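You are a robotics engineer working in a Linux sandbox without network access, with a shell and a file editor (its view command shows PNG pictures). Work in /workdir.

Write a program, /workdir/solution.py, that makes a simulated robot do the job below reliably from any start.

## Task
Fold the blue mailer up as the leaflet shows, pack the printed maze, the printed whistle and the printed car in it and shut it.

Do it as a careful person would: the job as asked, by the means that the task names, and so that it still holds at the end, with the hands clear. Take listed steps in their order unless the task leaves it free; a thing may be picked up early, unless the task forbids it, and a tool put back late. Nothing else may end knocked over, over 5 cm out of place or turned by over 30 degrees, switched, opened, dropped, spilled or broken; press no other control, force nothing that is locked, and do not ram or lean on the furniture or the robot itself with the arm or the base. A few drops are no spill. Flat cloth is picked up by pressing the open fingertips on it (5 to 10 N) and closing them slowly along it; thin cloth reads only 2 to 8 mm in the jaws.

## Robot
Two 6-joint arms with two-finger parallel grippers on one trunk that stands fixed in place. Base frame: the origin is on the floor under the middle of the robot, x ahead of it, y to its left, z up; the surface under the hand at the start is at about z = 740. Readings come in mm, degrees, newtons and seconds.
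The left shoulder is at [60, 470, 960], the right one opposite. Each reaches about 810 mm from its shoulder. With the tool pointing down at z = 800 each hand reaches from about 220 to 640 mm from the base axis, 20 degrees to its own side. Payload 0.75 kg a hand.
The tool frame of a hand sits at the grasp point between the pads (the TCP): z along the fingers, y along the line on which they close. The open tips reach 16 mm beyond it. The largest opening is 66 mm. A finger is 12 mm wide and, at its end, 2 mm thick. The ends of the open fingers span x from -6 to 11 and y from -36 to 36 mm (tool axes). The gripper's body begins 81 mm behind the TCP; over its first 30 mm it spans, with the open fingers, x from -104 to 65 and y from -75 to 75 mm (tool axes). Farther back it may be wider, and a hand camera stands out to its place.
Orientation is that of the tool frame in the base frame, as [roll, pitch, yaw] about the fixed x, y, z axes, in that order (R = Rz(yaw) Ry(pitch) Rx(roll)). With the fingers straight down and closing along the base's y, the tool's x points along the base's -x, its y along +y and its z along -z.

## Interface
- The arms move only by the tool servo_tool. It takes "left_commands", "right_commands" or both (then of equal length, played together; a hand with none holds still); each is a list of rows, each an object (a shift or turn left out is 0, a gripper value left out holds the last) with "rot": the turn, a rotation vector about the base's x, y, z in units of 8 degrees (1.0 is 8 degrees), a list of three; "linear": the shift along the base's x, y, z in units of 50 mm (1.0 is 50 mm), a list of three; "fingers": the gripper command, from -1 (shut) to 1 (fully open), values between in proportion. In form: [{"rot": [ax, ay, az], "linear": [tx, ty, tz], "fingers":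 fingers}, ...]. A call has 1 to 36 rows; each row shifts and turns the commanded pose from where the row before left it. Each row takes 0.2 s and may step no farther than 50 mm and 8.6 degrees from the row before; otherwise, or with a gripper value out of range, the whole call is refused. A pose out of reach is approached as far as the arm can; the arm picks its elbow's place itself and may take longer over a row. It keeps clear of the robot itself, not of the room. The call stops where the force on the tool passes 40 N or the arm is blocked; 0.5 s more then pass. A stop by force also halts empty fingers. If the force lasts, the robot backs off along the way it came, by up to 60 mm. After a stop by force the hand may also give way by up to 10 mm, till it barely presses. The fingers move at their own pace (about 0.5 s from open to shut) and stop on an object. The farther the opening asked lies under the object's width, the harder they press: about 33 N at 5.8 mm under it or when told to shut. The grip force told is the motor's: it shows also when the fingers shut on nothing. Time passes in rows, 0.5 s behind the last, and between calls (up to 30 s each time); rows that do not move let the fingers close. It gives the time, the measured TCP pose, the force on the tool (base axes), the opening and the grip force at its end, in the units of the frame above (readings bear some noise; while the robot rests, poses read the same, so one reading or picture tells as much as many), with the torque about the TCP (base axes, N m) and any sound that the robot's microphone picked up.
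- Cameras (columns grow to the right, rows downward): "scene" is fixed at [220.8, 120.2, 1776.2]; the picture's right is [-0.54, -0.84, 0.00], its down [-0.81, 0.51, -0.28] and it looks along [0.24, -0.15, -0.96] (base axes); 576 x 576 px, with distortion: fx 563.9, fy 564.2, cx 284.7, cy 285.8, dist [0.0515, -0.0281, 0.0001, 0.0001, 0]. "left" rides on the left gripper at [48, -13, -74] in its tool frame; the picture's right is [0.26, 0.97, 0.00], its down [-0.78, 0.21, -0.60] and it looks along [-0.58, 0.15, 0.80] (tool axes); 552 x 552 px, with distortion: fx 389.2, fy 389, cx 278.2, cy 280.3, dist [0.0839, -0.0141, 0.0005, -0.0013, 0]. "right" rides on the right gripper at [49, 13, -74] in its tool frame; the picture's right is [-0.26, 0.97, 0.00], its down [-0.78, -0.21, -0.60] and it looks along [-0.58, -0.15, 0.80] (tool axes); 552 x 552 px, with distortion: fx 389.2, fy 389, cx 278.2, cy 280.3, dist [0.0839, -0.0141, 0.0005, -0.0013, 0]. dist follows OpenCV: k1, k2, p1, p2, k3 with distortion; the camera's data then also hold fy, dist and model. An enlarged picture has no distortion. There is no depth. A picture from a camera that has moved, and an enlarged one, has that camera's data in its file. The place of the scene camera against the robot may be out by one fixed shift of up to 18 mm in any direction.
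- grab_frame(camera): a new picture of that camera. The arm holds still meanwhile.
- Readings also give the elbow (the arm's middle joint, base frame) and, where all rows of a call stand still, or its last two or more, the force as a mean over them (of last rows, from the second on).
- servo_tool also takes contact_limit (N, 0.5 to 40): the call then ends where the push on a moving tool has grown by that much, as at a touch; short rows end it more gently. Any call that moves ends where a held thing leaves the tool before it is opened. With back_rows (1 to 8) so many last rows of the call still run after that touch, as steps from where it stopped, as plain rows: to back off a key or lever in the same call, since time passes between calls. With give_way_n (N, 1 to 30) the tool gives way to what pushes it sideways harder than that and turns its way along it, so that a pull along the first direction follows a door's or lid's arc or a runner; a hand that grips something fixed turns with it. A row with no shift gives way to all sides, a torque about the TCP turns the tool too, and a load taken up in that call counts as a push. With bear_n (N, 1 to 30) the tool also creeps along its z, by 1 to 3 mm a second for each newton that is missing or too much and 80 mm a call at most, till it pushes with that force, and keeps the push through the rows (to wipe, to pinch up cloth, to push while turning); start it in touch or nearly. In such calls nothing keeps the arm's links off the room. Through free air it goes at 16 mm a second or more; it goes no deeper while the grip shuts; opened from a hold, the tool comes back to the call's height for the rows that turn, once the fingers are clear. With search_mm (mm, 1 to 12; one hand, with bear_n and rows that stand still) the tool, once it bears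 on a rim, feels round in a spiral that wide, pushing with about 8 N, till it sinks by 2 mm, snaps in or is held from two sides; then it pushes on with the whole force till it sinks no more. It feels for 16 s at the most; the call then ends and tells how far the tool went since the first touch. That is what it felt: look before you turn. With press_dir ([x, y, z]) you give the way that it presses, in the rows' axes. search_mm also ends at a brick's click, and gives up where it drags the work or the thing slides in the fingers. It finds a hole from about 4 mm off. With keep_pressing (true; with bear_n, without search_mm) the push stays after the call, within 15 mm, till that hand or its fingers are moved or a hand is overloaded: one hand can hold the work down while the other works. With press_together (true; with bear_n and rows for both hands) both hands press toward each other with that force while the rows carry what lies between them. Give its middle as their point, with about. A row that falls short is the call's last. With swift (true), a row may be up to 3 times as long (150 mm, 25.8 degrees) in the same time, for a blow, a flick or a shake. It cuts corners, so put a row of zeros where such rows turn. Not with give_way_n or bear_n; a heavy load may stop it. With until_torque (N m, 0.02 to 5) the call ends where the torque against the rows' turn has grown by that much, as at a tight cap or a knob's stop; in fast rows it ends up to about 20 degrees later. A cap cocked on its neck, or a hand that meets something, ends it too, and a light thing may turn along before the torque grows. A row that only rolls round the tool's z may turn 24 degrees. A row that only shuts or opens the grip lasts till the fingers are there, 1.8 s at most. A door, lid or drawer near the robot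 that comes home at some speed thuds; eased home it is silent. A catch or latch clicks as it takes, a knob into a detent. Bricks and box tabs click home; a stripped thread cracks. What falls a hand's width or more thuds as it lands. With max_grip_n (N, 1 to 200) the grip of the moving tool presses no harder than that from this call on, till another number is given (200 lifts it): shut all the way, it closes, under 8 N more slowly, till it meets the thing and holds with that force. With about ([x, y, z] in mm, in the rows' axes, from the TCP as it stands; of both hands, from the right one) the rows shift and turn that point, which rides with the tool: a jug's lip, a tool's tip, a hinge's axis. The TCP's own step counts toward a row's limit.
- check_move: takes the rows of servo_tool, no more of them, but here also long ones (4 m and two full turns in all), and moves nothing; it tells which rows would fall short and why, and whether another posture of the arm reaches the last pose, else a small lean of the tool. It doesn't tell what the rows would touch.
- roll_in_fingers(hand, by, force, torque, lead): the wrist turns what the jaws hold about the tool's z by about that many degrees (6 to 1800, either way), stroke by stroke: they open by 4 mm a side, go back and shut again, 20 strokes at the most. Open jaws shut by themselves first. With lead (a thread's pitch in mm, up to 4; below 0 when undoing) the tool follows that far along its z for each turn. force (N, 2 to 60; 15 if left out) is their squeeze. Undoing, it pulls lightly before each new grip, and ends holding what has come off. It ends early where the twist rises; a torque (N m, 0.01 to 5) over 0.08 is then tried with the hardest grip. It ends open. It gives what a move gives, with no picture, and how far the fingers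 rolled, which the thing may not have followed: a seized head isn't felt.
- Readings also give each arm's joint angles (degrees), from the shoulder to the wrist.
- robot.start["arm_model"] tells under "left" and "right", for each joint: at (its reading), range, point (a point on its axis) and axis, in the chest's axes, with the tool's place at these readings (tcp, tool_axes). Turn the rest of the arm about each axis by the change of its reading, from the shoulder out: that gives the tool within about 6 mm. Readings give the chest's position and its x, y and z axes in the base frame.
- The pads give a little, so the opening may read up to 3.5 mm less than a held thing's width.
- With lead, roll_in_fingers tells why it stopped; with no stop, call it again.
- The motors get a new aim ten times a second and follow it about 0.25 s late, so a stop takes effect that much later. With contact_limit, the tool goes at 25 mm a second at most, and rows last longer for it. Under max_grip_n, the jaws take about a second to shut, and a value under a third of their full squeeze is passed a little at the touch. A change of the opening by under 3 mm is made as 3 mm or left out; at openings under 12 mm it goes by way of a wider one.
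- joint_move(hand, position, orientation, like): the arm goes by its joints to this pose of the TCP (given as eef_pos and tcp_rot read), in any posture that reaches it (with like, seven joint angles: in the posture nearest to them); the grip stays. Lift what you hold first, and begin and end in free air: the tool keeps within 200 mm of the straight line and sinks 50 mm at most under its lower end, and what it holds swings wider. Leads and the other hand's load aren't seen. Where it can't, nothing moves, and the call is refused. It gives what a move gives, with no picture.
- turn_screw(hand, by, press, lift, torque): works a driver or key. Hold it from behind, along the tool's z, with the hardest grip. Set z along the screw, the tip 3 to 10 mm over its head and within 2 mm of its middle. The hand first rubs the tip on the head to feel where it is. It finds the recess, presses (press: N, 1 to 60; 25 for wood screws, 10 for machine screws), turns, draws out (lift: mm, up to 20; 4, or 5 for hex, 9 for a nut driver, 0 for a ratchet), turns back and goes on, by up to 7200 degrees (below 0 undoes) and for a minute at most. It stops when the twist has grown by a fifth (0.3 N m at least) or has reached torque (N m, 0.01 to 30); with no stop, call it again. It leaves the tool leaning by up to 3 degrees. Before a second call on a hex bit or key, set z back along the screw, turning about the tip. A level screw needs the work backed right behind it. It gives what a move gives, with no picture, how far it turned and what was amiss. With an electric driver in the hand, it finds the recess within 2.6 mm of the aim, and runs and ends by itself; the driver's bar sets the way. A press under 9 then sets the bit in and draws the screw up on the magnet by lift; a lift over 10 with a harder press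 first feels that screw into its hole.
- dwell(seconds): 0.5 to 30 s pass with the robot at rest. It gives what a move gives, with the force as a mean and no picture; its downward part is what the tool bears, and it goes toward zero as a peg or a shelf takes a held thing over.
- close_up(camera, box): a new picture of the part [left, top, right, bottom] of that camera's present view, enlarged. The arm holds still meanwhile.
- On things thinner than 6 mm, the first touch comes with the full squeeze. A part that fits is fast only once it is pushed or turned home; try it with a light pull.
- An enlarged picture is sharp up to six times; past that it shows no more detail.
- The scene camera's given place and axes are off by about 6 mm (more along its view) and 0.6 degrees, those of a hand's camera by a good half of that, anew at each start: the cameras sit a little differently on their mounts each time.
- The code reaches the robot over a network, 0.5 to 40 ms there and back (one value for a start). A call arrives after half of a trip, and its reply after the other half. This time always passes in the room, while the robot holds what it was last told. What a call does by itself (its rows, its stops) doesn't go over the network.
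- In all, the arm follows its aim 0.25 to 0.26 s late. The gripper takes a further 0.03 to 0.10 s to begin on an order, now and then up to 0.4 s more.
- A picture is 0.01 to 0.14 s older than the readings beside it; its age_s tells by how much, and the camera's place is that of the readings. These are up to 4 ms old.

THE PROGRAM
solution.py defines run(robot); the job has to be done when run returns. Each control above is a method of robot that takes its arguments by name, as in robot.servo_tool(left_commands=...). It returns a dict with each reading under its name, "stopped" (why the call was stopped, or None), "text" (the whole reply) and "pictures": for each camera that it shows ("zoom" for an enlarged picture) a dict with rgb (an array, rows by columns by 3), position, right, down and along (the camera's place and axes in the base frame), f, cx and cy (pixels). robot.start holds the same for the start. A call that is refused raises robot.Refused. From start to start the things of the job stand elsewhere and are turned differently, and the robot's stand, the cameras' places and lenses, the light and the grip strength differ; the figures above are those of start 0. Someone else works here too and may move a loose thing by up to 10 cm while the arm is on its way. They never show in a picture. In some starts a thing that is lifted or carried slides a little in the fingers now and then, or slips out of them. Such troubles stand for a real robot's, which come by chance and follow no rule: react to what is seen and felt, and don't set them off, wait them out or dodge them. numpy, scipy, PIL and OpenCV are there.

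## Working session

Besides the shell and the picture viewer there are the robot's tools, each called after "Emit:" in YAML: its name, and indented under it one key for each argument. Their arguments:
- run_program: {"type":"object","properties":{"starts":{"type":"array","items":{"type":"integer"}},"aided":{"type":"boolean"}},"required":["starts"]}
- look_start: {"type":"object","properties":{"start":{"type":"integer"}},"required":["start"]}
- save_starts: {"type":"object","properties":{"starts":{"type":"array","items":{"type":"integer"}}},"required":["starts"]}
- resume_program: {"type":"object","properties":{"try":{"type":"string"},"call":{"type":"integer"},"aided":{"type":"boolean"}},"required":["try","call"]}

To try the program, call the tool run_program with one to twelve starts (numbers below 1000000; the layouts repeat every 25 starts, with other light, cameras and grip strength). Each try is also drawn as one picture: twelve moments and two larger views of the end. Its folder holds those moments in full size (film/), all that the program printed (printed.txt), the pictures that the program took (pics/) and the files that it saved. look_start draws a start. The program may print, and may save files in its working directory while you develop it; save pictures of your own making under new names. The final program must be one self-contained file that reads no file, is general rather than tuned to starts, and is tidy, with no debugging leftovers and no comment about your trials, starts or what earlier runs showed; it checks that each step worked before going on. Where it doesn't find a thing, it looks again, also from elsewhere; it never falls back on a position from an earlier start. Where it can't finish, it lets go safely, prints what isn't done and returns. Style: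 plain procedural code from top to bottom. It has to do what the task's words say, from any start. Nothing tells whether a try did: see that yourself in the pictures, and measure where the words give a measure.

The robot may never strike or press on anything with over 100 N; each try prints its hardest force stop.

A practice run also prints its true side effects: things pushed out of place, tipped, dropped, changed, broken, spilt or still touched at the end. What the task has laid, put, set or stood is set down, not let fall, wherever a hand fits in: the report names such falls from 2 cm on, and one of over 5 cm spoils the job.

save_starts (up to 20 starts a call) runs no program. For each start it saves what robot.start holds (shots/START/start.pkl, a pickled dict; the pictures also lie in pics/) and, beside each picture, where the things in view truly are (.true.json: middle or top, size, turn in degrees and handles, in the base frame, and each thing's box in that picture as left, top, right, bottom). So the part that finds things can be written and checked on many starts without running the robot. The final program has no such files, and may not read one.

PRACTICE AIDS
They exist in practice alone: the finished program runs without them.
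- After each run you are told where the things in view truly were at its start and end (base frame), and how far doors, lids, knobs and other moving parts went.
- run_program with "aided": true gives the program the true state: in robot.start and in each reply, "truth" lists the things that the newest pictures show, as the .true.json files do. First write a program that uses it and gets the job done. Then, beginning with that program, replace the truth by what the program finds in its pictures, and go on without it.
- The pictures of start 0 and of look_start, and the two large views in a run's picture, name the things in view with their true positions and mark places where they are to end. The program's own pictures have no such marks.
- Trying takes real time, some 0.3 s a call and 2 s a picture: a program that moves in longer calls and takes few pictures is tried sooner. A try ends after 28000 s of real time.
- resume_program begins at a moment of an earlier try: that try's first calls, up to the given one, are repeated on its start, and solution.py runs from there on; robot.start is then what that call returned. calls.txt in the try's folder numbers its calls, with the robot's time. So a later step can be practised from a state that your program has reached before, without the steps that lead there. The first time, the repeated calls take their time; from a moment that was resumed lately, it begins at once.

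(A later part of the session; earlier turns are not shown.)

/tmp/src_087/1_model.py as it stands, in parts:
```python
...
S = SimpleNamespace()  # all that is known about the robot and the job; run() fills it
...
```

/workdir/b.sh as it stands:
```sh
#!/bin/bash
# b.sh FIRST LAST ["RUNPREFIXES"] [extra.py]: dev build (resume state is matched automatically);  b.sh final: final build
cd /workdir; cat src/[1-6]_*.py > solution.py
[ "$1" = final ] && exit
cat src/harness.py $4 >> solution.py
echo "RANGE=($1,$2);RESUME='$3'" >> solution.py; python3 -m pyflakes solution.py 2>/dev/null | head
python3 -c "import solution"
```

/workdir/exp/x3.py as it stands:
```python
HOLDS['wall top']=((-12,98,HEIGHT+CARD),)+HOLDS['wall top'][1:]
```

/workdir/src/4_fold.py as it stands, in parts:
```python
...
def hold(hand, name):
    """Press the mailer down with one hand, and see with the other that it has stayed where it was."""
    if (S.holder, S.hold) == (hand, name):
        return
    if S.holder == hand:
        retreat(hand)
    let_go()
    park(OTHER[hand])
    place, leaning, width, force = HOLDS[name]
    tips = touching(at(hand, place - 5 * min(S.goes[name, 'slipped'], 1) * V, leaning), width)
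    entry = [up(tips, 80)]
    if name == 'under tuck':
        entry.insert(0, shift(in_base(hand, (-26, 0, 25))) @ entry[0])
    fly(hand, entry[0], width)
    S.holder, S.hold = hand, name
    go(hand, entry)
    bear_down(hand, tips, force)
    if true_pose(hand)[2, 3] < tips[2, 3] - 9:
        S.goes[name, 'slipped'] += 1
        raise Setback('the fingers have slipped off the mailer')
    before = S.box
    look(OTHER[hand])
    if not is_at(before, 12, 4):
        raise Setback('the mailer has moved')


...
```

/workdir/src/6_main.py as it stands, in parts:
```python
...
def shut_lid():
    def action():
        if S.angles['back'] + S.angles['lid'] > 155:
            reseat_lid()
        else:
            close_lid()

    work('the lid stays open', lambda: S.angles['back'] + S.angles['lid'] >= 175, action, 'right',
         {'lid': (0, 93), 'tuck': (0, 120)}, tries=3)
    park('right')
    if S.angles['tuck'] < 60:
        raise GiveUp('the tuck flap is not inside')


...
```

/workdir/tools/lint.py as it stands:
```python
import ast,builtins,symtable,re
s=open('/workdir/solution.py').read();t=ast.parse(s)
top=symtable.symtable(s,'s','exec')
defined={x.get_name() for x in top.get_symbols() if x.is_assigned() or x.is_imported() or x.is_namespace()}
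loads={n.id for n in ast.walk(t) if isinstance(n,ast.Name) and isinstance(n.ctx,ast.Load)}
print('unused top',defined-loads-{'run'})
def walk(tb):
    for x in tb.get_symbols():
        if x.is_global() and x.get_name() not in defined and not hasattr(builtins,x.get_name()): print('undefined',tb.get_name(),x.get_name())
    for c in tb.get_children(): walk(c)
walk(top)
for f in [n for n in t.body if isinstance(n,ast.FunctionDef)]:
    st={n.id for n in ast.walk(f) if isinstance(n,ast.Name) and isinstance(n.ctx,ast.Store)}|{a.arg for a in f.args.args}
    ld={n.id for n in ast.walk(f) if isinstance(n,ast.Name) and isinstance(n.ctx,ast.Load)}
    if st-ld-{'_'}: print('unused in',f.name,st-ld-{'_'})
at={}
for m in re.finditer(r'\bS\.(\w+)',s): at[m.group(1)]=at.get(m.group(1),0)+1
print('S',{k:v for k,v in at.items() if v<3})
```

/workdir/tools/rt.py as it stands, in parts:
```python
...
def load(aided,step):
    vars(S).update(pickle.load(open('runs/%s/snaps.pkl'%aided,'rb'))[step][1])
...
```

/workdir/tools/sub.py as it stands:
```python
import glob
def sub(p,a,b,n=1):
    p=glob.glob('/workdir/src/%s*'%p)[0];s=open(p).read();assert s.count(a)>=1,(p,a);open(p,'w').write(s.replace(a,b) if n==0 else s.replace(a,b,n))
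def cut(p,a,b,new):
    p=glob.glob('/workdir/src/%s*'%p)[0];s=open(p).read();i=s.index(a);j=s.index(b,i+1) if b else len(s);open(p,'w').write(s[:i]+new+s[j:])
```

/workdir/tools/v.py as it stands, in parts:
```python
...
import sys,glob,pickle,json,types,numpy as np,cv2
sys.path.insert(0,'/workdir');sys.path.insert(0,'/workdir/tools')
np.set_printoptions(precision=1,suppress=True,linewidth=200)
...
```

```bash
cd /workdir; cut -c1-200 runs/097_start37/out.txt; python3 - <<'E'
import pickle,numpy as np
from numpy.linalg import inv
np.set_printoptions(precision=1,suppress=True)
for l in pickle.load(open('runs/097_start37/log.pkl','rb'))[:40]:
    if l['by']!='fly' and l['name']!='grab_frame': print(l['n'],l['by'],l['hands'],(inv(l['B'])@l['goal']['left'])[:3,3],(inv(l['B'])@l['true']['left'])[:3,3],np.round(l['read']['left_ft_force']))
E
```

```text
resumed 095_start37 12 mismatch 0.5
== step 12 call 624 t 1497 real 0
624 close_lid
    SETBACK 633 close_lid the fingers have slipped off the mailer
633 recover
   639 see 0.85 397,-14,-0.1 e7,8,0.6 topL=80(92) innerL=98(88) earBL=92(90) wingL=93 outerR=85(90) topR=82(91) innerR=98(88) earFR=92(90) wingR=94
639 close_lid
    SETBACK 647 close_lid the fingers have slipped off the mailer
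647 recover
   653 see 0.78 397,-15,-0.2 e6,9,0.7 topL=80(91) innerL=98(88) outerR=85(90) topR=82(91) innerR=98(88)
653 close_lid
    SETBACK 661 close_lid the fingers have slipped off the mailer
661 recover
   667 see 0.85 397,-16,-0.4 e7,9,0.6 topL=80(91) innerL=98(88) outerR=85(90) topR=82(91) innerR=98(88)
GIVEUP the lid stays open
625 retreat ['right'] [-101.9  142.1  161.2] [-106.5  143.7  159.3] [ 4. -6. -2.]
628 hold ['left'] [ -6.5 104.9 153.4] [ -8.7 104.1 151.5] [-5.  3.  3.]
629 bear_down ['left'] [ -6.5 104.9  83.4] [ -9.9 103.9  81.6] [-5.  3.  5.]
630 bear_down ['left'] [ -6.5 104.9  73.4] [-10.2 104.1  72. ] [-4.  2.  4.]
631 bear_down ['left'] [ -6.5 104.8  73.4] [-15.5 106.1  57.5] [-0. -0.  2.]
632 bear ['left'] [ -6.5 104.8  68.4] [-15.6 107.2  52.2] [-5.  2.  5.]
633 bear ['left'] [ -6.5 104.8  68.4] [-17.  108.   48.4] [-2.  1.  4.]
634 retreat ['left'] [ -6.5 104.9 153.4] [-11.5 105.3 152.3] [ 6. -4. -6.]
642 hold ['left'] [ -6.  101.3 153.4] [ -9.6 102.6 148.7] [0. 1. 3.]
643 bear_down ['left'] [ -6.  101.3  83.4] [ -8.4 101.   82.3] [-5.  2.  5.]
644 bear_down ['left'] [ -6.  101.3  73.4] [ -8.5 101.4  71.8] [-4.  3.  5.]
645 bear_down ['left'] [ -5.9 101.9  73.4] [-15.5 104.6  54.2] [-2.  2.  3.]
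646 bear ['left'] [ -5.9 101.9  68.4] [-13.9 104.9  52. ] [-4.  3.  5.]
647 bear ['left'] [ -5.9 101.9  68.4] [-16.7 105.6  47.1] [-5.  2.  5.]
648 retreat ['left'] [ -7.  102.2 153.4] [-10.4 102.  152.2] [ 6. -3. -6.]
656 hold ['left'] [ -6.9 101.4 153.4] [ -9.6 102.8 147.3] [1. 0. 3.]
657 bear_down ['left'] [ -6.9 101.4  83.4] [-11.1 101.4  81.7] [-5.  2.  4.]
658 bear_down ['left'] [ -6.9 101.4  73.4] [-10.9 101.1  71.4] [-4.  3.  4.]
659 bear_down ['left'] [ -7.  101.7  73.4] [-15.3 104.3  56.8] [ 0. -1.  3.]
660 bear ['left'] [ -7.  101.7  68.4] [-15.  104.7  51.7] [-4.  1.  5.]
661 bear ['left'] [ -7.  101.7  68.4] [-17.  105.5  46.7] [-1.  1.  3.]
662 retreat ['left'] [ -7.  102.  153.4] [-11.4 103.1 151.3] [ 6. -2. -7.]
```

```bash
cd /workdir; python3 - <<'E'
import sys;sys.path.insert(0,'/workdir/tools')
from sub import *
sub('4',"place - 5 * min(S.goes[name, 'slipped'], 1) * V","place - 4 * S.goes[name, 'slipped'] * V")
sub('4',"        S.goes[name, 'slipped'] += 1\n","        S.goes[name, 'slipped'] += 1  # the next go presses farther in\n")
sub('6',"'tuck': (0, 120)}, tries=3)","'tuck': (0, 120)}, tries=5)")
E
./b.sh 12 13 "095" exp/x3.py; cat src/5_toys.py
```

```text
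# ---------------------------------------------------------------- the toys

TOY_WIDTH = {'car': 26, 'whistle': 26, 'maze': 44}  # between the jaws
TOY_SLOT = {'maze': (12, 0), 'whistle': (12, 53), 'car': (12, -53)}  # (u, v) in the box, in the order of packing
WAITING_SPOTS = [(455, 350), (535, 350), (375, 350), (530, 270)]  # on the table, clear of the folding
SURVEY_SPOTS = [(490, 220), (370, 270), (560, 120), (470, 340), (300, 150), (420, 60), (300, -100), (520, -60)]
PACKING_LEAN = 20


def toy_masks(view):
    """The pixels of each toy, by its colour against that of the wood."""
    red, green, blue = np.moveaxis(np.log(view.rgb + 6), 2, 0)
    wood = (view.tone < 0.1) & (view.rgb[..., 0] > 90)
    greenness, blueness = (channel - red - np.median(np.r_[(channel - red)[wood], [usual] * 500])
                           for channel, usual in ((green, -0.25), (blue, -0.7)))
    lit, yellowness = view.rgb.max(2) > 22, greenness - blueness  # inside the mailer all is dim and bluish
    return {'car': lit & (greenness < -0.3), 'whistle': lit & (greenness > 0.42) & (yellowness > -0.42),
            'maze': lit & (yellowness > 0.16) & (abs(greenness) < 0.22)}


def toys_in(view):
    """Each toy in view: the point to grip it by, the bearing of its length, and its footprint."""
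    grid = np.moveaxis(np.mgrid[150:720, -400:460, 0:1][..., 0], 0, -1) + (TABLE + 11) * Z
    pixels = project(view, grid).astype(np.float32)
    pixels[(grid - view.camera[:3, 3]) @ view.camera[:3, 2] < 40] = -9
    toys = {}
    for name, mask in toy_masks(view).items():
        plan = cv2.remap(mask.astype(np.uint8), pixels[..., 0], pixels[..., 1], cv2.INTER_NEAREST)
        plan = cv2.morphologyEx(plan, cv2.MORPH_CLOSE, np.ones((5, 5)))
        plan = cv2.morphologyEx(plan, cv2.MORPH_OPEN, np.ones((4, 4)))
        outlines = [outline for outline in cv2.findContours(plan, cv2.RETR_EXTERNAL, cv2.CHAIN_APPROX_NONE)[0]
                    if 300 < cv2.contourArea(outline) < 4500]
        if not outlines:
            continue
        outline = max(outlines, key=cv2.contourArea)
        points = grid[outline[:, 0, 1], outline[:, 0, 0], :2].astype(np.float32)
        middle, size, heading = cv2.minAreaRect(points)
        heading += 90 * (size[1] > size[0])
        if name == 'whistle':
            depth = cv2.distanceTransform(cv2.drawContours(0 * plan, [outline], 0, 1, -1), cv2.DIST_L2, 5)
            middle = grid[depth > depth.max() - 1.5].mean(0)[:2]  # of its round body
            mouthpiece = points[norm(points - middle, axis=1) > 24]
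            heading = bearing((mouthpiece - middle).sum(0))
        toys[name] = SimpleNamespace(place=np.array(middle), heading=heading, outline=points[::3], size=sorted(size))
    return toys


def look_down(spot, distance):
    """Note the toys that the left hand's camera sees from above a spot."""
    tree = obstacles('left')
    for higher in (0, 60, 120, 180):
        for out, near, yaw in ((0, 24, -10), (10, 24, 0), (0, 24, -35), (25, 10, 60), (10, 0, 180)):
            tips = view_pose('left', np.r_[spot, TABLE], (out, near, yaw), distance + higher)
            if reachable('left', tips, 5) and clearance('left', tips, OPEN, tree) > 20:
                fly('left', tips, OPEN)
                seen = toys_in(hand_view('left'))
                S.toys.update(seen)
                return seen
    return {}


def find_toy(name):
    """See a toy from right above: where it was last seen, or else wherever a search finds it."""
    for spot in ([S.toys[name].place] if name in S.toys else []) + SURVEY_SPOTS:
        distance = 240 if name in S.toys else 400
        for _ in range(4):
            toy = look_down(spot, distance).get(name)
            if toy is None:
                S.toys.pop(name, None)
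                break
            if distance < 300 and norm(toy.place - spot) < 20:
                return toy
            spot, distance = toy.place, 240
    raise GiveUp(f'the {name} was not found')


def toy_grip(place, heading, lean, floor=0):
    """The left hand on a toy, jaws across the heading, leaning back along it."""
    rotation = turn(heading * Z) @ tilt('left', 0, lean, 0)
    return back(pose(rotation, np.r_[place, TABLE + floor + 10]), -5 / cos(lean))


def grips(name, toy, leans, askew):
    """The ways to take a toy, as (heading, lean), that the arm reaches with room to spare; the roomiest first."""
    tree, found = obstacles('left'), []
    others = [other.outline for key, other in S.toys.items() if key != name]
    neighbours = cKDTree(np.concatenate(others + [np.zeros((1, 2))]))
    for heading in [toy.heading + a + b for a in range(0, 360, 90 if name == 'maze' else 180) for b in askew]:
        for lean in leans:
            tips = toy_grip(toy.place, heading, lean)
            fingers = apply(tips, np.outer([-1, 1], (TOY_WIDTH[name] / 2 + 11) * V))[:, :2]
            room = min(neighbours.query(fingers)[0].min() + 2, 16, clearance('left', tips, None, tree, toy.place[0]))
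            if room > 6 and all(reachable('left', up(tips, height), 4) for height in (0, 50)):
                found.append((abs(lean) / 20 + abs(inverse('left', tips)[5] + 100) / 100 - room, heading, lean))
    return [(heading, lean) for _, heading, lean in sorted(found)]


def take(name, tips):
    """Grip a toy and lift it just over the others."""
    fly('left', up(tips, 50), TOY_WIDTH[name] + 16, tips[0, 3])
    go('left', [up(tips, 12)], 12)
    go('left', [tips], 4)
    stay('left', jaws=0)
    stay('left')
    S.carrying, S.trail['left'] = True, [tips]
    go('left', [up(tips, 32)], 8)
    check_grip(name)


def check_grip(name):
    if opening('left') < 10:
        raise Setback(f'the {name} is not in the fingers')


def set_down(name, tips, approach):
    """Lower a toy till it rests, open the fingers and leave along the approach."""
    check_grip(name)
    S.carrying, S.toys[name].place = False, tips[:2, 3]
    way_out('left', approach)
    go('left', [blend(tips, approach, 10 / gap(tips, approach)[0])], 10)
    go('left', [up(tips, -1.5)], 3)
    stay('left', 3, jaws=min(max(opening('left'), TOY_WIDTH[name]) + 11, OPEN))
    go('left', [approach], 12)


def put_back():
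    """Return a toy that is still in the fingers to where it was taken from."""
    if S.carrying:
        S.carrying = False
        if opening('left') > 10:
            retreat('left')
        way_out('left', back(S.goal['left'], 50))


def is_waiting(name):
    """Whether a toy lies clear of the folding, in a way that it can be packed from."""
    toy = S.toys[name]
    return toy.place[1] > (250 if toy.place[0] > 470 else 315) and bool(grips(name, toy, [PACKING_LEAN], [0]))


def set_aside(name):
    """Move a toy to a free waiting spot, turned for packing."""
    toy = find_toy(name)
    if is_waiting(name):
        return
    spots = [spot for spot in WAITING_SPOTS
             if all(norm(other.place - spot) > 68 for key, other in S.toys.items() if key != name)]
    for heading, lean in grips(name, toy, (0, 20, -20, -35, -45), (0, 25, -25, 50, -50) if name == 'whistle' else [0]):
        start = toy_grip(toy.place, heading, lean)
        turns = (25 - toy.heading + np.arange(-720, 721, 90 if name == 'maze' else 180))
        for spot, twist in ((spot, twist) for spot in spots for twist in sorted(turns, key=abs)[:2]):
            end = toy_grip(spot, heading + twist, lean)
            way = [toy_grip(toy.place + share * (spot - toy.place), heading + share * twist, lean)
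                   for share in np.linspace(0, 1, 16)]
            if is_free([up(tips, 32) for tips in way] + [end], toy.place[0]):
                take(name, start)
                go('left', [up(tips, 32) for tips in way[1:]], 20)
                set_down(name, end, up(end, 55))
                find_toy(name)
                return
    raise Setback(f'no way to move the {name}')


def is_free(way, far=0):
    """Whether the left hand can follow a way without its wrist winding up or its body meeting anything."""
    tree, rolls = obstacles('left'), [inverse('left', tips)[5] for tips in way]
    return abs(np.diff(rolls)).max() < 90 and all(clearance('left', tips, None, tree, far) > 6 for tips in way)


def is_packed(name):
    """Whether a toy was last seen wholly inside the mailer."""
    if name not in S.toys:
        return False
    outline = apply(inv(S.box), np.c_[S.toys[name].outline, np.full(len(S.toys[name].outline), TABLE)])
    return bool((abs(outline[:, :2]).max(0) < (60, 86)).all())


def pack(name):
    """Carry a toy low over the table to the mailer, lift it over the left wall and set it on the floor."""
    let_go()
    park('right')
    toy = find_toy(name)
    if is_packed(name):
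        return
    if not is_waiting(name):
        set_aside(name)
        return
    heading, lean = grips(name, toy, [PACKING_LEAN], [0])[0]
    u, v = TOY_SLOT[name]
    u -= 8 * cos(heading - toy.heading) * (name == 'whistle')
    ahead = bearing(S.box[:2, 0])
    slot = toy_grip(apply(S.box, [u, v, 0])[:2], ahead, lean, CARD + abs(v) / 15)
    slot[:3, :3] = turn(in_base('left', v * 0.27 * U)) @ slot[:3, :3]  # lean away from the near side wall
    over = up(toy_grip(apply(S.box, [0, 0.6 * v, 0])[:2], ahead, lean), HEIGHT + 26)
    beside = toy_grip(apply(S.box, [-10, 165, 0])[:2], ahead, lean)
    entry = back(slot, 65)
    take(name, toy_grip(toy.place, heading, lean))
    play({'left': joint_way('left', S.goal['left'], [up(toy_grip((410, 290), ahead + 10, lean), 34)])})
    go('left', [up(beside, 32)], 25)
    check_grip(name)
    go('left', [up(beside, HEIGHT + 26), over, entry], 25)
    set_down(name, slot, entry)
    go('left', [up(entry, 45)], 12)
    find_toy(name)
```

Emit:
resume_program:
  try: "095_start37"
  call: 624
  aided: true

```text
start 37: the program ran to its end; ended at 1637 s after 55 calls; force stops 0; side effects: none; picture: runs/098_start37/film.png
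truly, at the start (base frame, mm): blue mailer middle [303.0, -90.0, 741.0], turned -52.0 degrees; printed maze middle [410.0, 249.0, 748.0], turned -173.0 degrees; blue mailer inside top [306.0, -88.0, 743.0], turned -52.0 degrees; printed whistle middle [606.0, 104.0, 748.0], turned -78.0 degrees; printed car middle [505.0, 206.0, 749.0], turned 166.0 degrees; blue mailer back wall middle [375.0, -33.0, 741.0], turned to -0.0 degrees (shut 90.0, open 0.0); blue mailer right outer wall middle [381.0, -189.0, 741.0], turned to -0.0 degrees (shut 90.0, open 0.0); blue mailer right back ear middle [446.0, -125.0, 741.0], turned to 0.0 degrees (shut 90.0, open 0.0); blue mailer front wall middle [231.0, -147.0, 741.0], turned to 0.0 degrees (shut 90.0, open 0.0); blue mailer left back ear middle [301.0, 57.0, 741.0], turned to 0.0 degrees (shut 90.0, open 0.0); blue mailer left outer wall middle [225.0, 9.0, 741.0], turned to -0.0 degrees (shut 90.0, open 0.0); blue mailer lid middle [445.0, 22.0, 741.0], turned to -0.0 degrees (shut 90.0, open 0.0); blue mailer right wall top middle [403.0, -217.0, 741.0], turned to 0.0 degrees (shut 90.0, open 0.0); blue mailer right front ear middle [304.0, -237.0, 741.0], turned to -0.0 degrees (shut 90.0, open 0.0); transfer tape middle [285.0, 230.0, 750.0], turned -99.0 degrees; blue mailer right lid wing middle [511.0, -60.0, 741.0], turned to 0.0 degrees (shut 90.0, open 0.0)
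truly, at the end (base frame, mm): blue mailer middle [390.0, -23.0, 741.0], turned -91.0 degrees; printed maze middle [402.0, -22.0, 751.0], turned 179.0 degrees; blue mailer inside top [394.0, -23.0, 743.0], turned -91.0 degrees; printed whistle middle [408.0, 26.0, 751.0], turned -20.0 degrees; printed car middle [401.0, -77.0, 752.0], turned 179.0 degrees; transfer tape middle [285.0, 230.0, 750.0], turned -99.0 degrees; blue mailer right wall top middle [389.0, -113.0, 806.0], turned to 91.1 degrees (shut 90.0, open 0.0); blue mailer right outer wall middle [389.0, -117.0, 774.0], turned to 89.6 degrees (shut 90.0, open 0.0); blue mailer right inner wall middle [389.0, -110.0, 774.0], turned to 88.3 degrees (shut 90.0, open 0.0); blue mailer right lid wing middle [389.0, -103.0, 780.0], turned to 94.3 degrees (shut 90.0, open 0.0); blue mailer left wall top middle [391.0, 67.0, 806.0], turned to 91.5 degrees (shut 90.0, open 0.0); blue mailer left outer wall middle [391.0, 70.0, 774.0], turned to 89.6 degrees (shut 90.0, open 0.0); blue mailer left front ear middle [358.0, 67.0, 773.0], turned to 89.5 degrees (shut 90.0, open 0.0); blue mailer left inner wall middle [391.0, 63.0, 774.0], turned to 87.9 degrees (shut 90.0, open 0.0); blue mailer left lid wing middle [392.0, 57.0, 780.0], turned to 93.2 degrees (shut 90.0, open 0.0); blue mailer lid middle [390.0, -23.0, 804.0], turned to 91.2 degrees (shut 90.0, open 0.0)
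truly, parts that move: blue mailer back wall turns from 90 (shut) to 0 (open) degrees: -0 at the start, -0 to 91.1 on the way, 91.1 at the end; blue mailer right outer wall turns from 90 (shut) to 0 (open) degrees: -0 at the start, -0 to 89.6 on the way, 89.6 at the end; blue mailer right back ear turns from 90 (shut) to 0 (open) degrees: 0 at the start, 0 to 0 on the way, 0 at the end; blue mailer front wall turns from 90 (shut) to 0 (open) degrees: 0 at the start, 0 to 89.9 on the way, 89.3 at the end; blue mailer left back ear turns from 90 (shut) to 0 (open) degrees: 0 at the start, 0 to 89.5 on the way, 89.5 at the end; blue mailer left outer wall turns from 90 (shut) to 0 (open) degrees: -0 at the start, -0 to 89.7 on the way, 89.6 at the end; blue mailer lid turns from 90 (shut) to 0 (open) degrees: -0 at the start, -1.4 to 91.2 on the way, 91.2 at the end; blue mailer right wall top turns from 90 (shut) to 0 (open) degrees: 0 at the start, 0 to 91.2 on the way, 91.1 at the end
ok
```

```bash
cd /workdir; cut -c1-160 runs/098_start37/out.txt
```

```text
resumed 095_start37 12 mismatch 0.5
== step 12 call 624 t 1497 real 0
624 close_lid
    SETBACK 633 close_lid the fingers have slipped off the mailer
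633 recover
   639 see 0.80 397,-14,-0.1 e7,8,0.6 topL=80(92) innerL=98(88) earBL=92(90) wingL=93 outerR=85(90) topR=82(91) innerR=98(88) earFR=92(90) wingR=94
639 close_lid
    SETBACK 647 close_lid the fingers have slipped off the mailer
647 recover
   653 see 0.83 397,-14,-0.0 e7,9,0.7 topL=80(92) innerL=98(88) outerR=85(90) topR=82(91) innerR=98(88)
653 close_lid
   665 see 0.78 396,-15,-0.0 e6,8,0.8 topL=80(92) innerL=98(88) topR=82(91) innerR=98(88)
    close 668 close_lid r.rail/tuck=-1
   678 see 0.80 397,-16,-0.0 e7,8,0.7 back=92 lid=92 tuck=86(88) topL=79(92) innerL=97(88) topR=82(91) innerR=98(88)
== step 13 call 679 t 1637 real 83
```

```bash
cd /workdir; ./b.sh final; python3 tools/lint.py; cp solution.py sol_099.py; tail -5 solution.py
```

```text
unused top set()
S {}
        except (GiveUp, Setback) as reason:
            recover()
            print(f'Stopped because {reason}. Not done:', ', '.join(name for name, _ in STEPS[number:]))
            return
    print('The mailer is folded, packed and shut.')
```

Emit:
run_program:
  starts: [16765,17816,18867,19918,20969,22020,23071,24122,25173,26224,27275,28326]

```text
start 16765: the program ran to its end; ended at 1664 s after 724 calls; force stops 2, the hardest at 40 N; side effects: none; picture: runs/099_start16765/film.png
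truly, at the start (base frame, mm): blue mailer middle [304.0, -137.0, 741.0], turned -89.0 degrees; printed maze middle [382.0, 263.0, 748.0], turned -157.0 degrees; blue mailer inside top [308.0, -137.0, 743.0], turned -89.0 degrees; printed whistle middle [569.0, 77.0, 748.0], turned -37.0 degrees; printed car middle [356.0, 168.0, 749.0], turned -134.0 degrees; blue mailer back wall middle [395.0, -136.0, 741.0], turned to -0.0 degrees (shut 90.0, open 0.0); blue mailer front wall middle [213.0, -139.0, 741.0], turned to 0.0 degrees (shut 90.0, open 0.0); blue mailer left inner wall middle [301.0, 60.0, 741.0], turned to 0.0 degrees (shut 90.0, open 0.0); blue mailer left outer wall middle [302.0, -11.0, 741.0], turned to -0.0 degrees (shut 90.0, open 0.0); blue mailer left back ear middle [392.0, -20.0, 741.0], turned to 0.0 degrees (shut 90.0, open 0.0); blue mailer right outer wall middle [306.0, -263.0, 741.0], turned to -0.0 degrees (shut 90.0, open 0.0); blue mailer right back ear middle [396.0, -252.0, 741.0], turned to 0.0 degrees (shut 90.0, open 0.0); transfer tape middle [235.0, 280.0, 750.0], turned -99.0 degrees; blue mailer lid middle [485.0, -134.0, 741.0], turned to -0.0 degrees (shut 90.0, open 0.0); blue mailer left wall top middle [301.0, 25.0, 741.0], turned to 0.0 degrees (shut 90.0, open 0.0); blue mailer left front ear middle [212.0, -22.0, 741.0], turned to -0.0 degrees (shut 90.0, open 0.0)
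truly, at the end (base frame, mm): blue mailer middle [395.0, -13.0, 741.0], turned -91.0 degrees; printed maze middle [410.0, -11.0, 751.0], turned 178.0 degrees; blue mailer inside top [399.0, -13.0, 743.0], turned -91.0 degrees; printed whistle middle [415.0, 40.0, 751.0], turned -18.0 degrees; printed car middle [411.0, -69.0, 752.0], turned 179.0 degrees; transfer tape middle [235.0, 280.0, 750.0], turned -99.0 degrees; blue mailer right wall top middle [394.0, -103.0, 806.0], turned to 92.4 degrees (shut 90.0, open 0.0); blue mailer right outer wall middle [394.0, -107.0, 774.0], turned to 89.6 degrees (shut 90.0, open 0.0); blue mailer right inner wall middle [394.0, -100.0, 774.0], turned to 87.0 degrees (shut 90.0, open 0.0); blue mailer right lid wing middle [395.0, -91.0, 780.0], turned to 99.1 degrees (shut 90.0, open 0.0); blue mailer left wall top middle [396.0, 77.0, 806.0], turned to 91.6 degrees (shut 90.0, open 0.0); blue mailer left outer wall middle [397.0, 80.0, 774.0], turned to 89.6 degrees (shut 90.0, open 0.0); blue mailer left front ear middle [363.0, 77.0, 773.0], turned to 89.5 degrees (shut 90.0, open 0.0); blue mailer left inner wall middle [396.0, 73.0, 774.0], turned to 87.8 degrees (shut 90.0, open 0.0); blue mailer left lid wing middle [397.0, 66.0, 780.0], turned to 97.6 degrees (shut 90.0, open 0.0); blue mailer lid middle [396.0, -13.0, 804.0], turned to 91.2 degrees (shut 90.0, open 0.0)
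truly, parts that move: blue mailer back wall turns from 90 (shut) to 0 (open) degrees: -0 at the start, -0.1 to 139.3 on the way, 91.1 at the end; blue mailer front wall turns from 90 (shut) to 0 (open) degrees: 0 at the start, 0 to 149.7 on the way, 89.3 at the end; blue mailer left inner wall turns from 90 (shut) to 0 (open) degrees: 0 at the start, 0 to 110.1 on the way, 87.8 at the end; blue mailer left outer wall turns from 90 (shut) to 0 (open) degrees: -0 at the start, -0.2 to 90.4 on the way, 89.6 at the end; blue mailer left back ear turns from 90 (shut) to 0 (open) degrees: 0 at the start, -21.1 to 153.9 on the way, 89.5 at the end; blue mailer right outer wall turns from 90 (shut) to 0 (open) degrees: -0 at the start, -0.1 to 90.4 on the way, 89.6 at the end; blue mailer right back ear turns from 90 (shut) to 0 (open) degrees: 0 at the start, -21.1 to 152.5 on the way, 89.5 at the end; blue mailer lid turns from 90 (shut) to 0 (open) degrees: -0 at the start, -4.1 to 91.2 on the way, 91.2 at the end
The mailer is folded, packed and shut.

start 17816: the program ran to its end; ended at 1582 s after 678 calls; force stops 1, the hardest at 40 N; side effects: none; picture: runs/099_start17816/film.png
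truly, at the start (base frame, mm): blue mailer middle [300.0, -108.0, 741.0], turned -109.0 degrees; printed maze middle [412.0, 267.0, 748.0], turned 175.0 degrees; blue mailer inside top [303.0, -109.0, 743.0], turned -109.0 degrees; printed whistle middle [535.0, 63.0, 748.0], turned -101.0 degrees; printed car middle [570.0, 200.0, 749.0], turned -147.0 degrees; transfer tape middle [285.0, 230.0, 750.0], turned -99.0 degrees; blue mailer left inner wall middle [363.0, 79.0, 741.0], turned to 0.0 degrees (shut 90.0, open 0.0); blue mailer left wall top middle [352.0, 46.0, 741.0], turned to 0.0 degrees (shut 90.0, open 0.0); blue mailer back wall middle [386.0, -137.0, 741.0], turned to -0.0 degrees (shut 90.0, open 0.0); blue mailer left outer wall middle [340.0, 12.0, 741.0], turned to -0.0 degrees (shut 90.0, open 0.0); blue mailer left front ear middle [252.0, 31.0, 741.0], turned to -0.0 degrees (shut 90.0, open 0.0); blue mailer right back ear middle [348.0, -247.0, 741.0], turned to 0.0 degrees (shut 90.0, open 0.0); blue mailer right outer wall middle [259.0, -227.0, 741.0], turned to -0.0 degrees (shut 90.0, open 0.0); blue mailer front wall middle [213.0, -78.0, 741.0], turned to 0.0 degrees (shut 90.0, open 0.0); blue mailer right wall top middle [248.0, -261.0, 741.0], turned to 0.0 degrees (shut 90.0, open 0.0); blue mailer lid middle [471.0, -166.0, 741.0], turned to -0.0 degrees (shut 90.0, open 0.0)
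truly, at the end (base frame, mm): blue mailer middle [394.0, -11.0, 741.0], turned -89.0 degrees; printed maze middle [410.0, -9.0, 751.0], turned 179.0 degrees; blue mailer inside top [398.0, -11.0, 743.0], turned -89.0 degrees; printed whistle middle [401.0, 46.0, 751.0], turned 163.0 degrees; printed car middle [405.0, -65.0, 752.0], turned -178.0 degrees; transfer tape middle [285.0, 230.0, 750.0], turned -99.0 degrees; blue mailer right wall top middle [395.0, -102.0, 806.0], turned to 91.6 degrees (shut 90.0, open 0.0); blue mailer right outer wall middle [395.0, -105.0, 774.0], turned to 89.6 degrees (shut 90.0, open 0.0); blue mailer right inner wall middle [395.0, -98.0, 774.0], turned to 87.8 degrees (shut 90.0, open 0.0); blue mailer right lid wing middle [396.0, -91.0, 780.0], turned to 95.9 degrees (shut 90.0, open 0.0); blue mailer left wall top middle [392.0, 79.0, 806.0], turned to 91.7 degrees (shut 90.0, open 0.0); blue mailer left outer wall middle [392.0, 82.0, 774.0], turned to 89.6 degrees (shut 90.0, open 0.0); blue mailer left inner wall middle [392.0, 75.0, 774.0], turned to 87.6 degrees (shut 90.0, open 0.0); blue mailer left lid wing middle [393.0, 67.0, 780.0], turned to 97.5 degrees (shut 90.0, open 0.0); blue mailer lid middle [394.0, -11.0, 804.0], turned to 91.2 degrees (shut 90.0, open 0.0); blue mailer front wall middle [334.0, -13.0, 774.0], turned to 89.3 degrees (shut 90.0, open 0.0)
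truly, parts that move: blue mailer left inner wall turns from 90 (shut) to 0 (open) degrees: 0 at the start, 0 to 107.5 on the way, 87.6 at the end; blue mailer left wall top turns from 90 (shut) to 0 (open) degrees: 0 at the start, -0.3 to 99.5 on the way, 91.7 at the end; blue mailer back wall turns from 90 (shut) to 0 (open) degrees: -0 at the start, -0.1 to 139.7 on the way, 91.1 at the end; blue mailer left outer wall turns from 90 (shut) to 0 (open) degrees: -0 at the start, -0.2 to 90.4 on the way, 89.6 at the end; blue mailer left front ear turns from 90 (shut) to 0 (open) degrees: -0 at the start, -27 to 153.7 on the way, 89.5 at the end; blue mailer right back ear turns from 90 (shut) to 0 (open) degrees: 0 at the start, -24.7 to 152.3 on the way, 89.5 at the end; blue mailer right outer wall turns from 90 (shut) to 0 (open) degrees: -0 at the start, -0.1 to 90.4 on the way, 89.6 at the end; blue mailer front wall turns from 90 (shut) to 0 (open) degrees: 0 at the start, 0 to 147.6 on the way, 89.3 at the end
The mailer is folded, packed and shut.

start 18867: the program ran to its end; ended at 1540 s after 652 calls; force stops 0; side effects: none; picture: runs/099_start18867/film.png
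truly, at the start (base frame, mm): blue mailer middle [312.0, -72.0, 741.0], turned -123.0 degrees; printed maze middle [355.0, 224.0, 748.0], turned 174.0 degrees; blue mailer inside top [316.0, -75.0, 743.0], turned -123.0 degrees; printed whistle middle [561.0, 128.0, 748.0], turned -91.0 degrees; printed car middle [494.0, 166.0, 749.0], turned -137.0 degrees; transfer tape middle [285.0, 230.0, 750.0], turned -99.0 degrees; blue mailer left inner wall middle [420.0, 93.0, 741.0], turned to 0.0 degrees (shut 90.0, open 0.0); blue mailer left front ear middle [300.0, 74.0, 741.0], turned to -0.0 degrees (shut 90.0, open 0.0); blue mailer left wall top middle [401.0, 63.0, 741.0], turned to 0.0 degrees (shut 90.0, open 0.0); blue mailer left outer wall middle [381.0, 33.0, 741.0], turned to -0.0 degrees (shut 90.0, open 0.0); blue mailer front wall middle [236.0, -23.0, 741.0], turned to 0.0 degrees (shut 90.0, open 0.0); blue mailer right outer wall middle [244.0, -178.0, 741.0], turned to -0.0 degrees (shut 90.0, open 0.0); blue mailer right front ear middle [173.0, -121.0, 741.0], turned to -0.0 degrees (shut 90.0, open 0.0); blue mailer back wall middle [389.0, -123.0, 741.0], turned to -0.0 degrees (shut 90.0, open 0.0); blue mailer right wall top middle [224.0, -208.0, 741.0], turned to 0.0 degrees (shut 90.0, open 0.0); blue mailer right back ear middle [324.0, -219.0, 741.0], turned to 0.0 degrees (shut 90.0, open 0.0)
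truly, at the end (base frame, mm): blue mailer middle [390.0, -13.0, 741.0], turned -91.0 degrees; printed maze middle [406.0, -11.0, 751.0], turned 178.0 degrees; blue mailer inside top [394.0, -13.0, 743.0], turned -91.0 degrees; printed whistle middle [410.0, 40.0, 751.0], turned -18.0 degrees; printed car middle [407.0, -68.0, 752.0], turned -178.0 degrees; transfer tape middle [285.0, 230.0, 750.0], turned -99.0 degrees; blue mailer right wall top middle [389.0, -103.0, 806.0], turned to 92.5 degrees (shut 90.0, open 0.0); blue mailer right outer wall middle [389.0, -107.0, 774.0], turned to 89.6 degrees (shut 90.0, open 0.0); blue mailer right inner wall middle [389.0, -100.0, 774.0], turned to 86.9 degrees (shut 90.0, open 0.0); blue mailer right lid wing middle [390.0, -92.0, 780.0], turned to 98.5 degrees (shut 90.0, open 0.0); blue mailer left wall top middle [392.0, 77.0, 806.0], turned to 92.6 degrees (shut 90.0, open 0.0); blue mailer left outer wall middle [392.0, 80.0, 774.0], turned to 89.6 degrees (shut 90.0, open 0.0); blue mailer left front ear middle [358.0, 77.0, 773.0], turned to 89.5 degrees (shut 90.0, open 0.0); blue mailer left inner wall middle [392.0, 73.0, 774.0], turned to 86.7 degrees (shut 90.0, open 0.0); blue mailer left lid wing middle [392.0, 66.0, 780.0], turned to 97.1 degrees (shut 90.0, open 0.0); blue mailer lid middle [390.0, -13.0, 804.0], turned to 91.2 degrees (shut 90.0, open 0.0)
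truly, parts that move: blue mailer left inner wall turns from 90 (shut) to 0 (open) degrees: 0 at the start, 0 to 109.2 on the way, 86.7 at the end; blue mailer left front ear turns from 90 (shut) to 0 (open) degrees: -0 at the start, -28.7 to 149.4 on the way, 89.5 at the end; blue mailer left wall top turns from 90 (shut) to 0 (open) degrees: 0 at the start, -0.4 to 99.4 on the way, 92.6 at the end; blue mailer left outer wall turns from 90 (shut) to 0 (open) degrees: -0 at the start, -0.1 to 90.4 on the way, 89.6 at the end; blue mailer front wall turns from 90 (shut) to 0 (open) degrees: 0 at the start, 0 to 148.6 on the way, 89.2 at the end; blue mailer right outer wall turns from 90 (shut) to 0 (open) degrees: -0 at the start, -0.1 to 90.4 on the way, 89.6 at the end; blue mailer right front ear turns from 90 (shut) to 0 (open) degrees: -0 at the start, -28.7 to 151.8 on the way, 89.5 at the end; blue mailer back wall turns from 90 (shut) to 0 (open) degrees: -0 at the start, -0.1 to 139.6 on the way, 91.1 at the end
The mailer is folded, packed and shut.

start 19918: the program ran to its end; ended at 1544 s after 646 calls; force stops 0; side effects: none; picture: runs/099_start19918/film.png
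truly, at the start (base frame, mm): blue mailer middle [328.0, -47.0, 741.0], turned -56.0 degrees; printed maze middle [327.0, 223.0, 748.0], turned -163.0 degrees; blue mailer inside top [332.0, -45.0, 743.0], turned -56.0 degrees; printed whistle middle [565.0, 237.0, 748.0], turned -79.0 degrees; printed car middle [494.0, 227.0, 749.0], turned 174.0 degrees; blue mailer back wall middle [405.0, 4.0, 741.0], turned to -0.0 degrees (shut 90.0, open 0.0); blue mailer front wall middle [253.0, -98.0, 741.0], turned to 0.0 degrees (shut 90.0, open 0.0); blue mailer right outer wall middle [399.0, -152.0, 741.0], turned to -0.0 degrees (shut 90.0, open 0.0); blue mailer left outer wall middle [258.0, 58.0, 741.0], turned to -0.0 degrees (shut 90.0, open 0.0); blue mailer right back ear middle [468.0, -93.0, 741.0], turned to 0.0 degrees (shut 90.0, open 0.0); blue mailer left back ear middle [339.0, 100.0, 741.0], turned to 0.0 degrees (shut 90.0, open 0.0); blue mailer right front ear middle [318.0, -194.0, 741.0], turned to -0.0 degrees (shut 90.0, open 0.0); blue mailer right wall top middle [418.0, -182.0, 741.0], turned to 0.0 degrees (shut 90.0, open 0.0); blue mailer left front ear middle [189.0, -1.0, 741.0], turned to -0.0 degrees (shut 90.0, open 0.0); blue mailer lid middle [479.0, 54.0, 741.0], turned to -0.0 degrees (shut 90.0, open 0.0); blue mailer left wall top middle [238.0, 87.0, 741.0], turned to 0.0 degrees (shut 90.0, open 0.0)
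truly, at the end (base frame, mm): blue mailer middle [391.0, -24.0, 741.0], turned -92.0 degrees; printed maze middle [406.0, -19.0, 751.0], turned 176.0 degrees; blue mailer inside top [395.0, -24.0, 743.0], turned -92.0 degrees; printed whistle middle [412.0, 31.0, 751.0], turned -12.0 degrees; printed car middle [406.0, -76.0, 752.0], turned 180.0 degrees; transfer tape middle [285.0, 330.0, 750.0], turned -99.0 degrees; blue mailer right wall top middle [388.0, -114.0, 806.0], turned to 92.2 degrees (shut 90.0, open 0.0); blue mailer right outer wall middle [388.0, -117.0, 774.0], turned to 89.6 degrees (shut 90.0, open 0.0); blue mailer right inner wall middle [388.0, -110.0, 774.0], turned to 87.2 degrees (shut 90.0, open 0.0); blue mailer right lid wing middle [389.0, -102.0, 780.0], turned to 99.3 degrees (shut 90.0, open 0.0); blue mailer left wall top middle [394.0, 66.0, 806.0], turned to 91.8 degrees (shut 90.0, open 0.0); blue mailer left outer wall middle [394.0, 70.0, 774.0], turned to 89.6 degrees (shut 90.0, open 0.0); blue mailer left front ear middle [361.0, 68.0, 773.0], turned to 89.5 degrees (shut 90.0, open 0.0); blue mailer left inner wall middle [394.0, 63.0, 774.0], turned to 87.5 degrees (shut 90.0, open 0.0); blue mailer left lid wing middle [394.0, 56.0, 780.0], turned to 96.4 degrees (shut 90.0, open 0.0); blue mailer lid middle [391.0, -24.0, 804.0], turned to 91.3 degrees (shut 90.0, open 0.0)
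truly, parts that move: blue mailer back wall turns from 90 (shut) to 0 (open) degrees: -0 at the start, -0.1 to 139.7 on the way, 91.1 at the end; blue mailer front wall turns from 90 (shut) to 0 (open) degrees: 0 at the start, 0 to 149 on the way, 89.3 at the end; blue mailer right outer wall turns from 90 (shut) to 0 (open) degrees: -0 at the start, -0.1 to 90.4 on the way, 89.6 at the end; blue mailer left outer wall turns from 90 (shut) to 0 (open) degrees: -0 at the start, -0.1 to 90.4 on the way, 89.6 at the end; blue mailer right back ear turns from 90 (shut) to 0 (open) degrees: 0 at the start, -25.1 to 155.1 on the way, 89.5 at the end; blue mailer left back ear turns from 90 (shut) to 0 (open) degrees: 0 at the start, -25.1 to 150.2 on the way, 89.5 at the end; blue mailer right front ear turns from 90 (shut) to 0 (open) degrees: -0 at the start, -30.6 to 150.9 on the way, 89.5 at the end; blue mailer right wall top turns from 90 (shut) to 0 (open) degrees: 0 at the start, -0.1 to 99.3 on the way, 92.2 at the end
The mailer is folded, packed and shut.

start 20969: the program ran to its end; ended at 1577 s after 657 calls; force stops 0; side effects: none; picture: runs/099_start20969/film.png
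truly, at the start (base frame, mm): blue mailer middle [338.0, -56.0, 741.0], turned -121.0 degrees; printed maze middle [452.0, 262.0, 748.0], turned 177.0 degrees; blue mailer inside top [341.0, -58.0, 743.0], turned -121.0 degrees; printed whistle middle [570.0, 56.0, 748.0], turned -108.0 degrees; printed car middle [566.0, 221.0, 749.0], turned 163.0 degrees; transfer tape middle [285.0, 230.0, 750.0], turned -99.0 degrees; blue mailer left inner wall middle [438.0, 114.0, 741.0], turned to 0.0 degrees (shut 90.0, open 0.0); blue mailer left front ear middle [319.0, 90.0, 741.0], turned to -0.0 degrees (shut 90.0, open 0.0); blue mailer left wall top middle [420.0, 84.0, 741.0], turned to 0.0 degrees (shut 90.0, open 0.0); blue mailer left outer wall middle [402.0, 53.0, 741.0], turned to -0.0 degrees (shut 90.0, open 0.0); blue mailer front wall middle [259.0, -9.0, 741.0], turned to 0.0 degrees (shut 90.0, open 0.0); blue mailer right front ear middle [201.0, -110.0, 741.0], turned to -0.0 degrees (shut 90.0, open 0.0); blue mailer right outer wall middle [274.0, -164.0, 741.0], turned to -0.0 degrees (shut 90.0, open 0.0); blue mailer back wall middle [417.0, -102.0, 741.0], turned to -0.0 degrees (shut 90.0, open 0.0); blue mailer right wall top middle [255.0, -195.0, 741.0], turned to 0.0 degrees (shut 90.0, open 0.0); blue mailer right back ear middle [356.0, -202.0, 741.0], turned to 0.0 degrees (shut 90.0, open 0.0)
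truly, at the end (base frame, mm): blue mailer middle [395.0, -13.0, 741.0], turned -90.0 degrees; printed maze middle [410.0, -11.0, 751.0], turned 179.0 degrees; blue mailer inside top [399.0, -13.0, 743.0], turned -90.0 degrees; printed whistle middle [412.0, 41.0, 751.0], turned -16.0 degrees; printed car middle [411.0, -67.0, 752.0], turned -178.0 degrees; transfer tape middle [285.0, 230.0, 750.0], turned -99.0 degrees; blue mailer right wall top middle [396.0, -103.0, 806.0], turned to 91.4 degrees (shut 90.0, open 0.0); blue mailer right outer wall middle [396.0, -106.0, 774.0], turned to 89.6 degrees (shut 90.0, open 0.0); blue mailer right inner wall middle [396.0, -99.0, 774.0], turned to 88.0 degrees (shut 90.0, open 0.0); blue mailer right lid wing middle [397.0, -92.0, 780.0], turned to 97.3 degrees (shut 90.0, open 0.0); blue mailer left wall top middle [394.0, 77.0, 807.0], turned to 89.4 degrees (shut 90.0, open 0.0); blue mailer left outer wall middle [394.0, 81.0, 774.0], turned to 89.6 degrees (shut 90.0, open 0.0); blue mailer left front ear middle [361.0, 77.0, 773.0], turned to 89.5 degrees (shut 90.0, open 0.0); blue mailer left lid wing middle [395.0, 67.0, 780.0], turned to 95.8 degrees (shut 90.0, open 0.0); blue mailer lid middle [396.0, -13.0, 804.0], turned to 91.3 degrees (shut 90.0, open 0.0); blue mailer front wall middle [336.0, -13.0, 774.0], turned to 89.4 degrees (shut 90.0, open 0.0)
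truly, parts that move: blue mailer left inner wall turns from 90 (shut) to 0 (open) degrees: 0 at the start, 0 to 109.7 on the way, 89.9 at the end; blue mailer left front ear turns from 90 (shut) to 0 (open) degrees: -0 at the start, -26.7 to 149.8 on the way, 89.5 at the end; blue mailer left wall top turns from 90 (shut) to 0 (open) degrees: 0 at the start, -0.4 to 99.4 on the way, 89.4 at the end; blue mailer left outer wall turns from 90 (shut) to 0 (open) degrees: -0 at the start, -0.2 to 90.4 on the way, 89.6 at the end; blue mailer front wall turns from 90 (shut) to 0 (open) degrees: 0 at the start, 0 to 147.5 on the way, 89.4 at the end; blue mailer right front ear turns from 90 (shut) to 0 (open) degrees: -0 at the start, -26.7 to 155.6 on the way, 89.5 at the end; blue mailer right outer wall turns from 90 (shut) to 0 (open) degrees: -0 at the start, -0.1 to 90.4 on the way, 89.6 at the end; blue mailer back wall turns from 90 (shut) to 0 (open) degrees: -0 at the start, -0.1 to 92.3 on the way, 91 at the end
The mailer is folded, packed and shut.

start 22020: the program ran to its end; ended at 1599 s after 674 calls; force stops 0; side effects: none; picture: runs/099_start22020/film.png
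truly, at the start (base frame, mm): blue mailer middle [309.0, -36.0, 741.0], turned -117.0 degrees; printed maze middle [335.0, 259.0, 748.0], turned -142.0 degrees; blue mailer inside top [312.0, -38.0, 743.0], turned -117.0 degrees; printed whistle middle [612.0, 132.0, 748.0], turned -71.0 degrees; printed car middle [461.0, 242.0, 749.0], turned -177.0 degrees; blue mailer left inner wall middle [398.0, 139.0, 741.0], turned to 0.0 degrees (shut 90.0, open 0.0); blue mailer left wall top middle [382.0, 108.0, 741.0], turned to 0.0 degrees (shut 90.0, open 0.0); transfer tape middle [235.0, 280.0, 750.0], turned -99.0 degrees; blue mailer left front ear middle [281.0, 108.0, 741.0], turned to -0.0 degrees (shut 90.0, open 0.0); blue mailer left outer wall middle [366.0, 76.0, 741.0], turned to -0.0 degrees (shut 90.0, open 0.0); blue mailer front wall middle [227.0, 5.0, 741.0], turned to 0.0 degrees (shut 90.0, open 0.0); blue mailer right outer wall middle [252.0, -149.0, 741.0], turned to -0.0 degrees (shut 90.0, open 0.0); blue mailer back wall middle [391.0, -78.0, 741.0], turned to -0.0 degrees (shut 90.0, open 0.0); blue mailer right front ear middle [176.0, -99.0, 741.0], turned to -0.0 degrees (shut 90.0, open 0.0); blue mailer right wall top middle [236.0, -181.0, 741.0], turned to 0.0 degrees (shut 90.0, open 0.0); blue mailer right back ear middle [337.0, -181.0, 741.0], turned to 0.0 degrees (shut 90.0, open 0.0)
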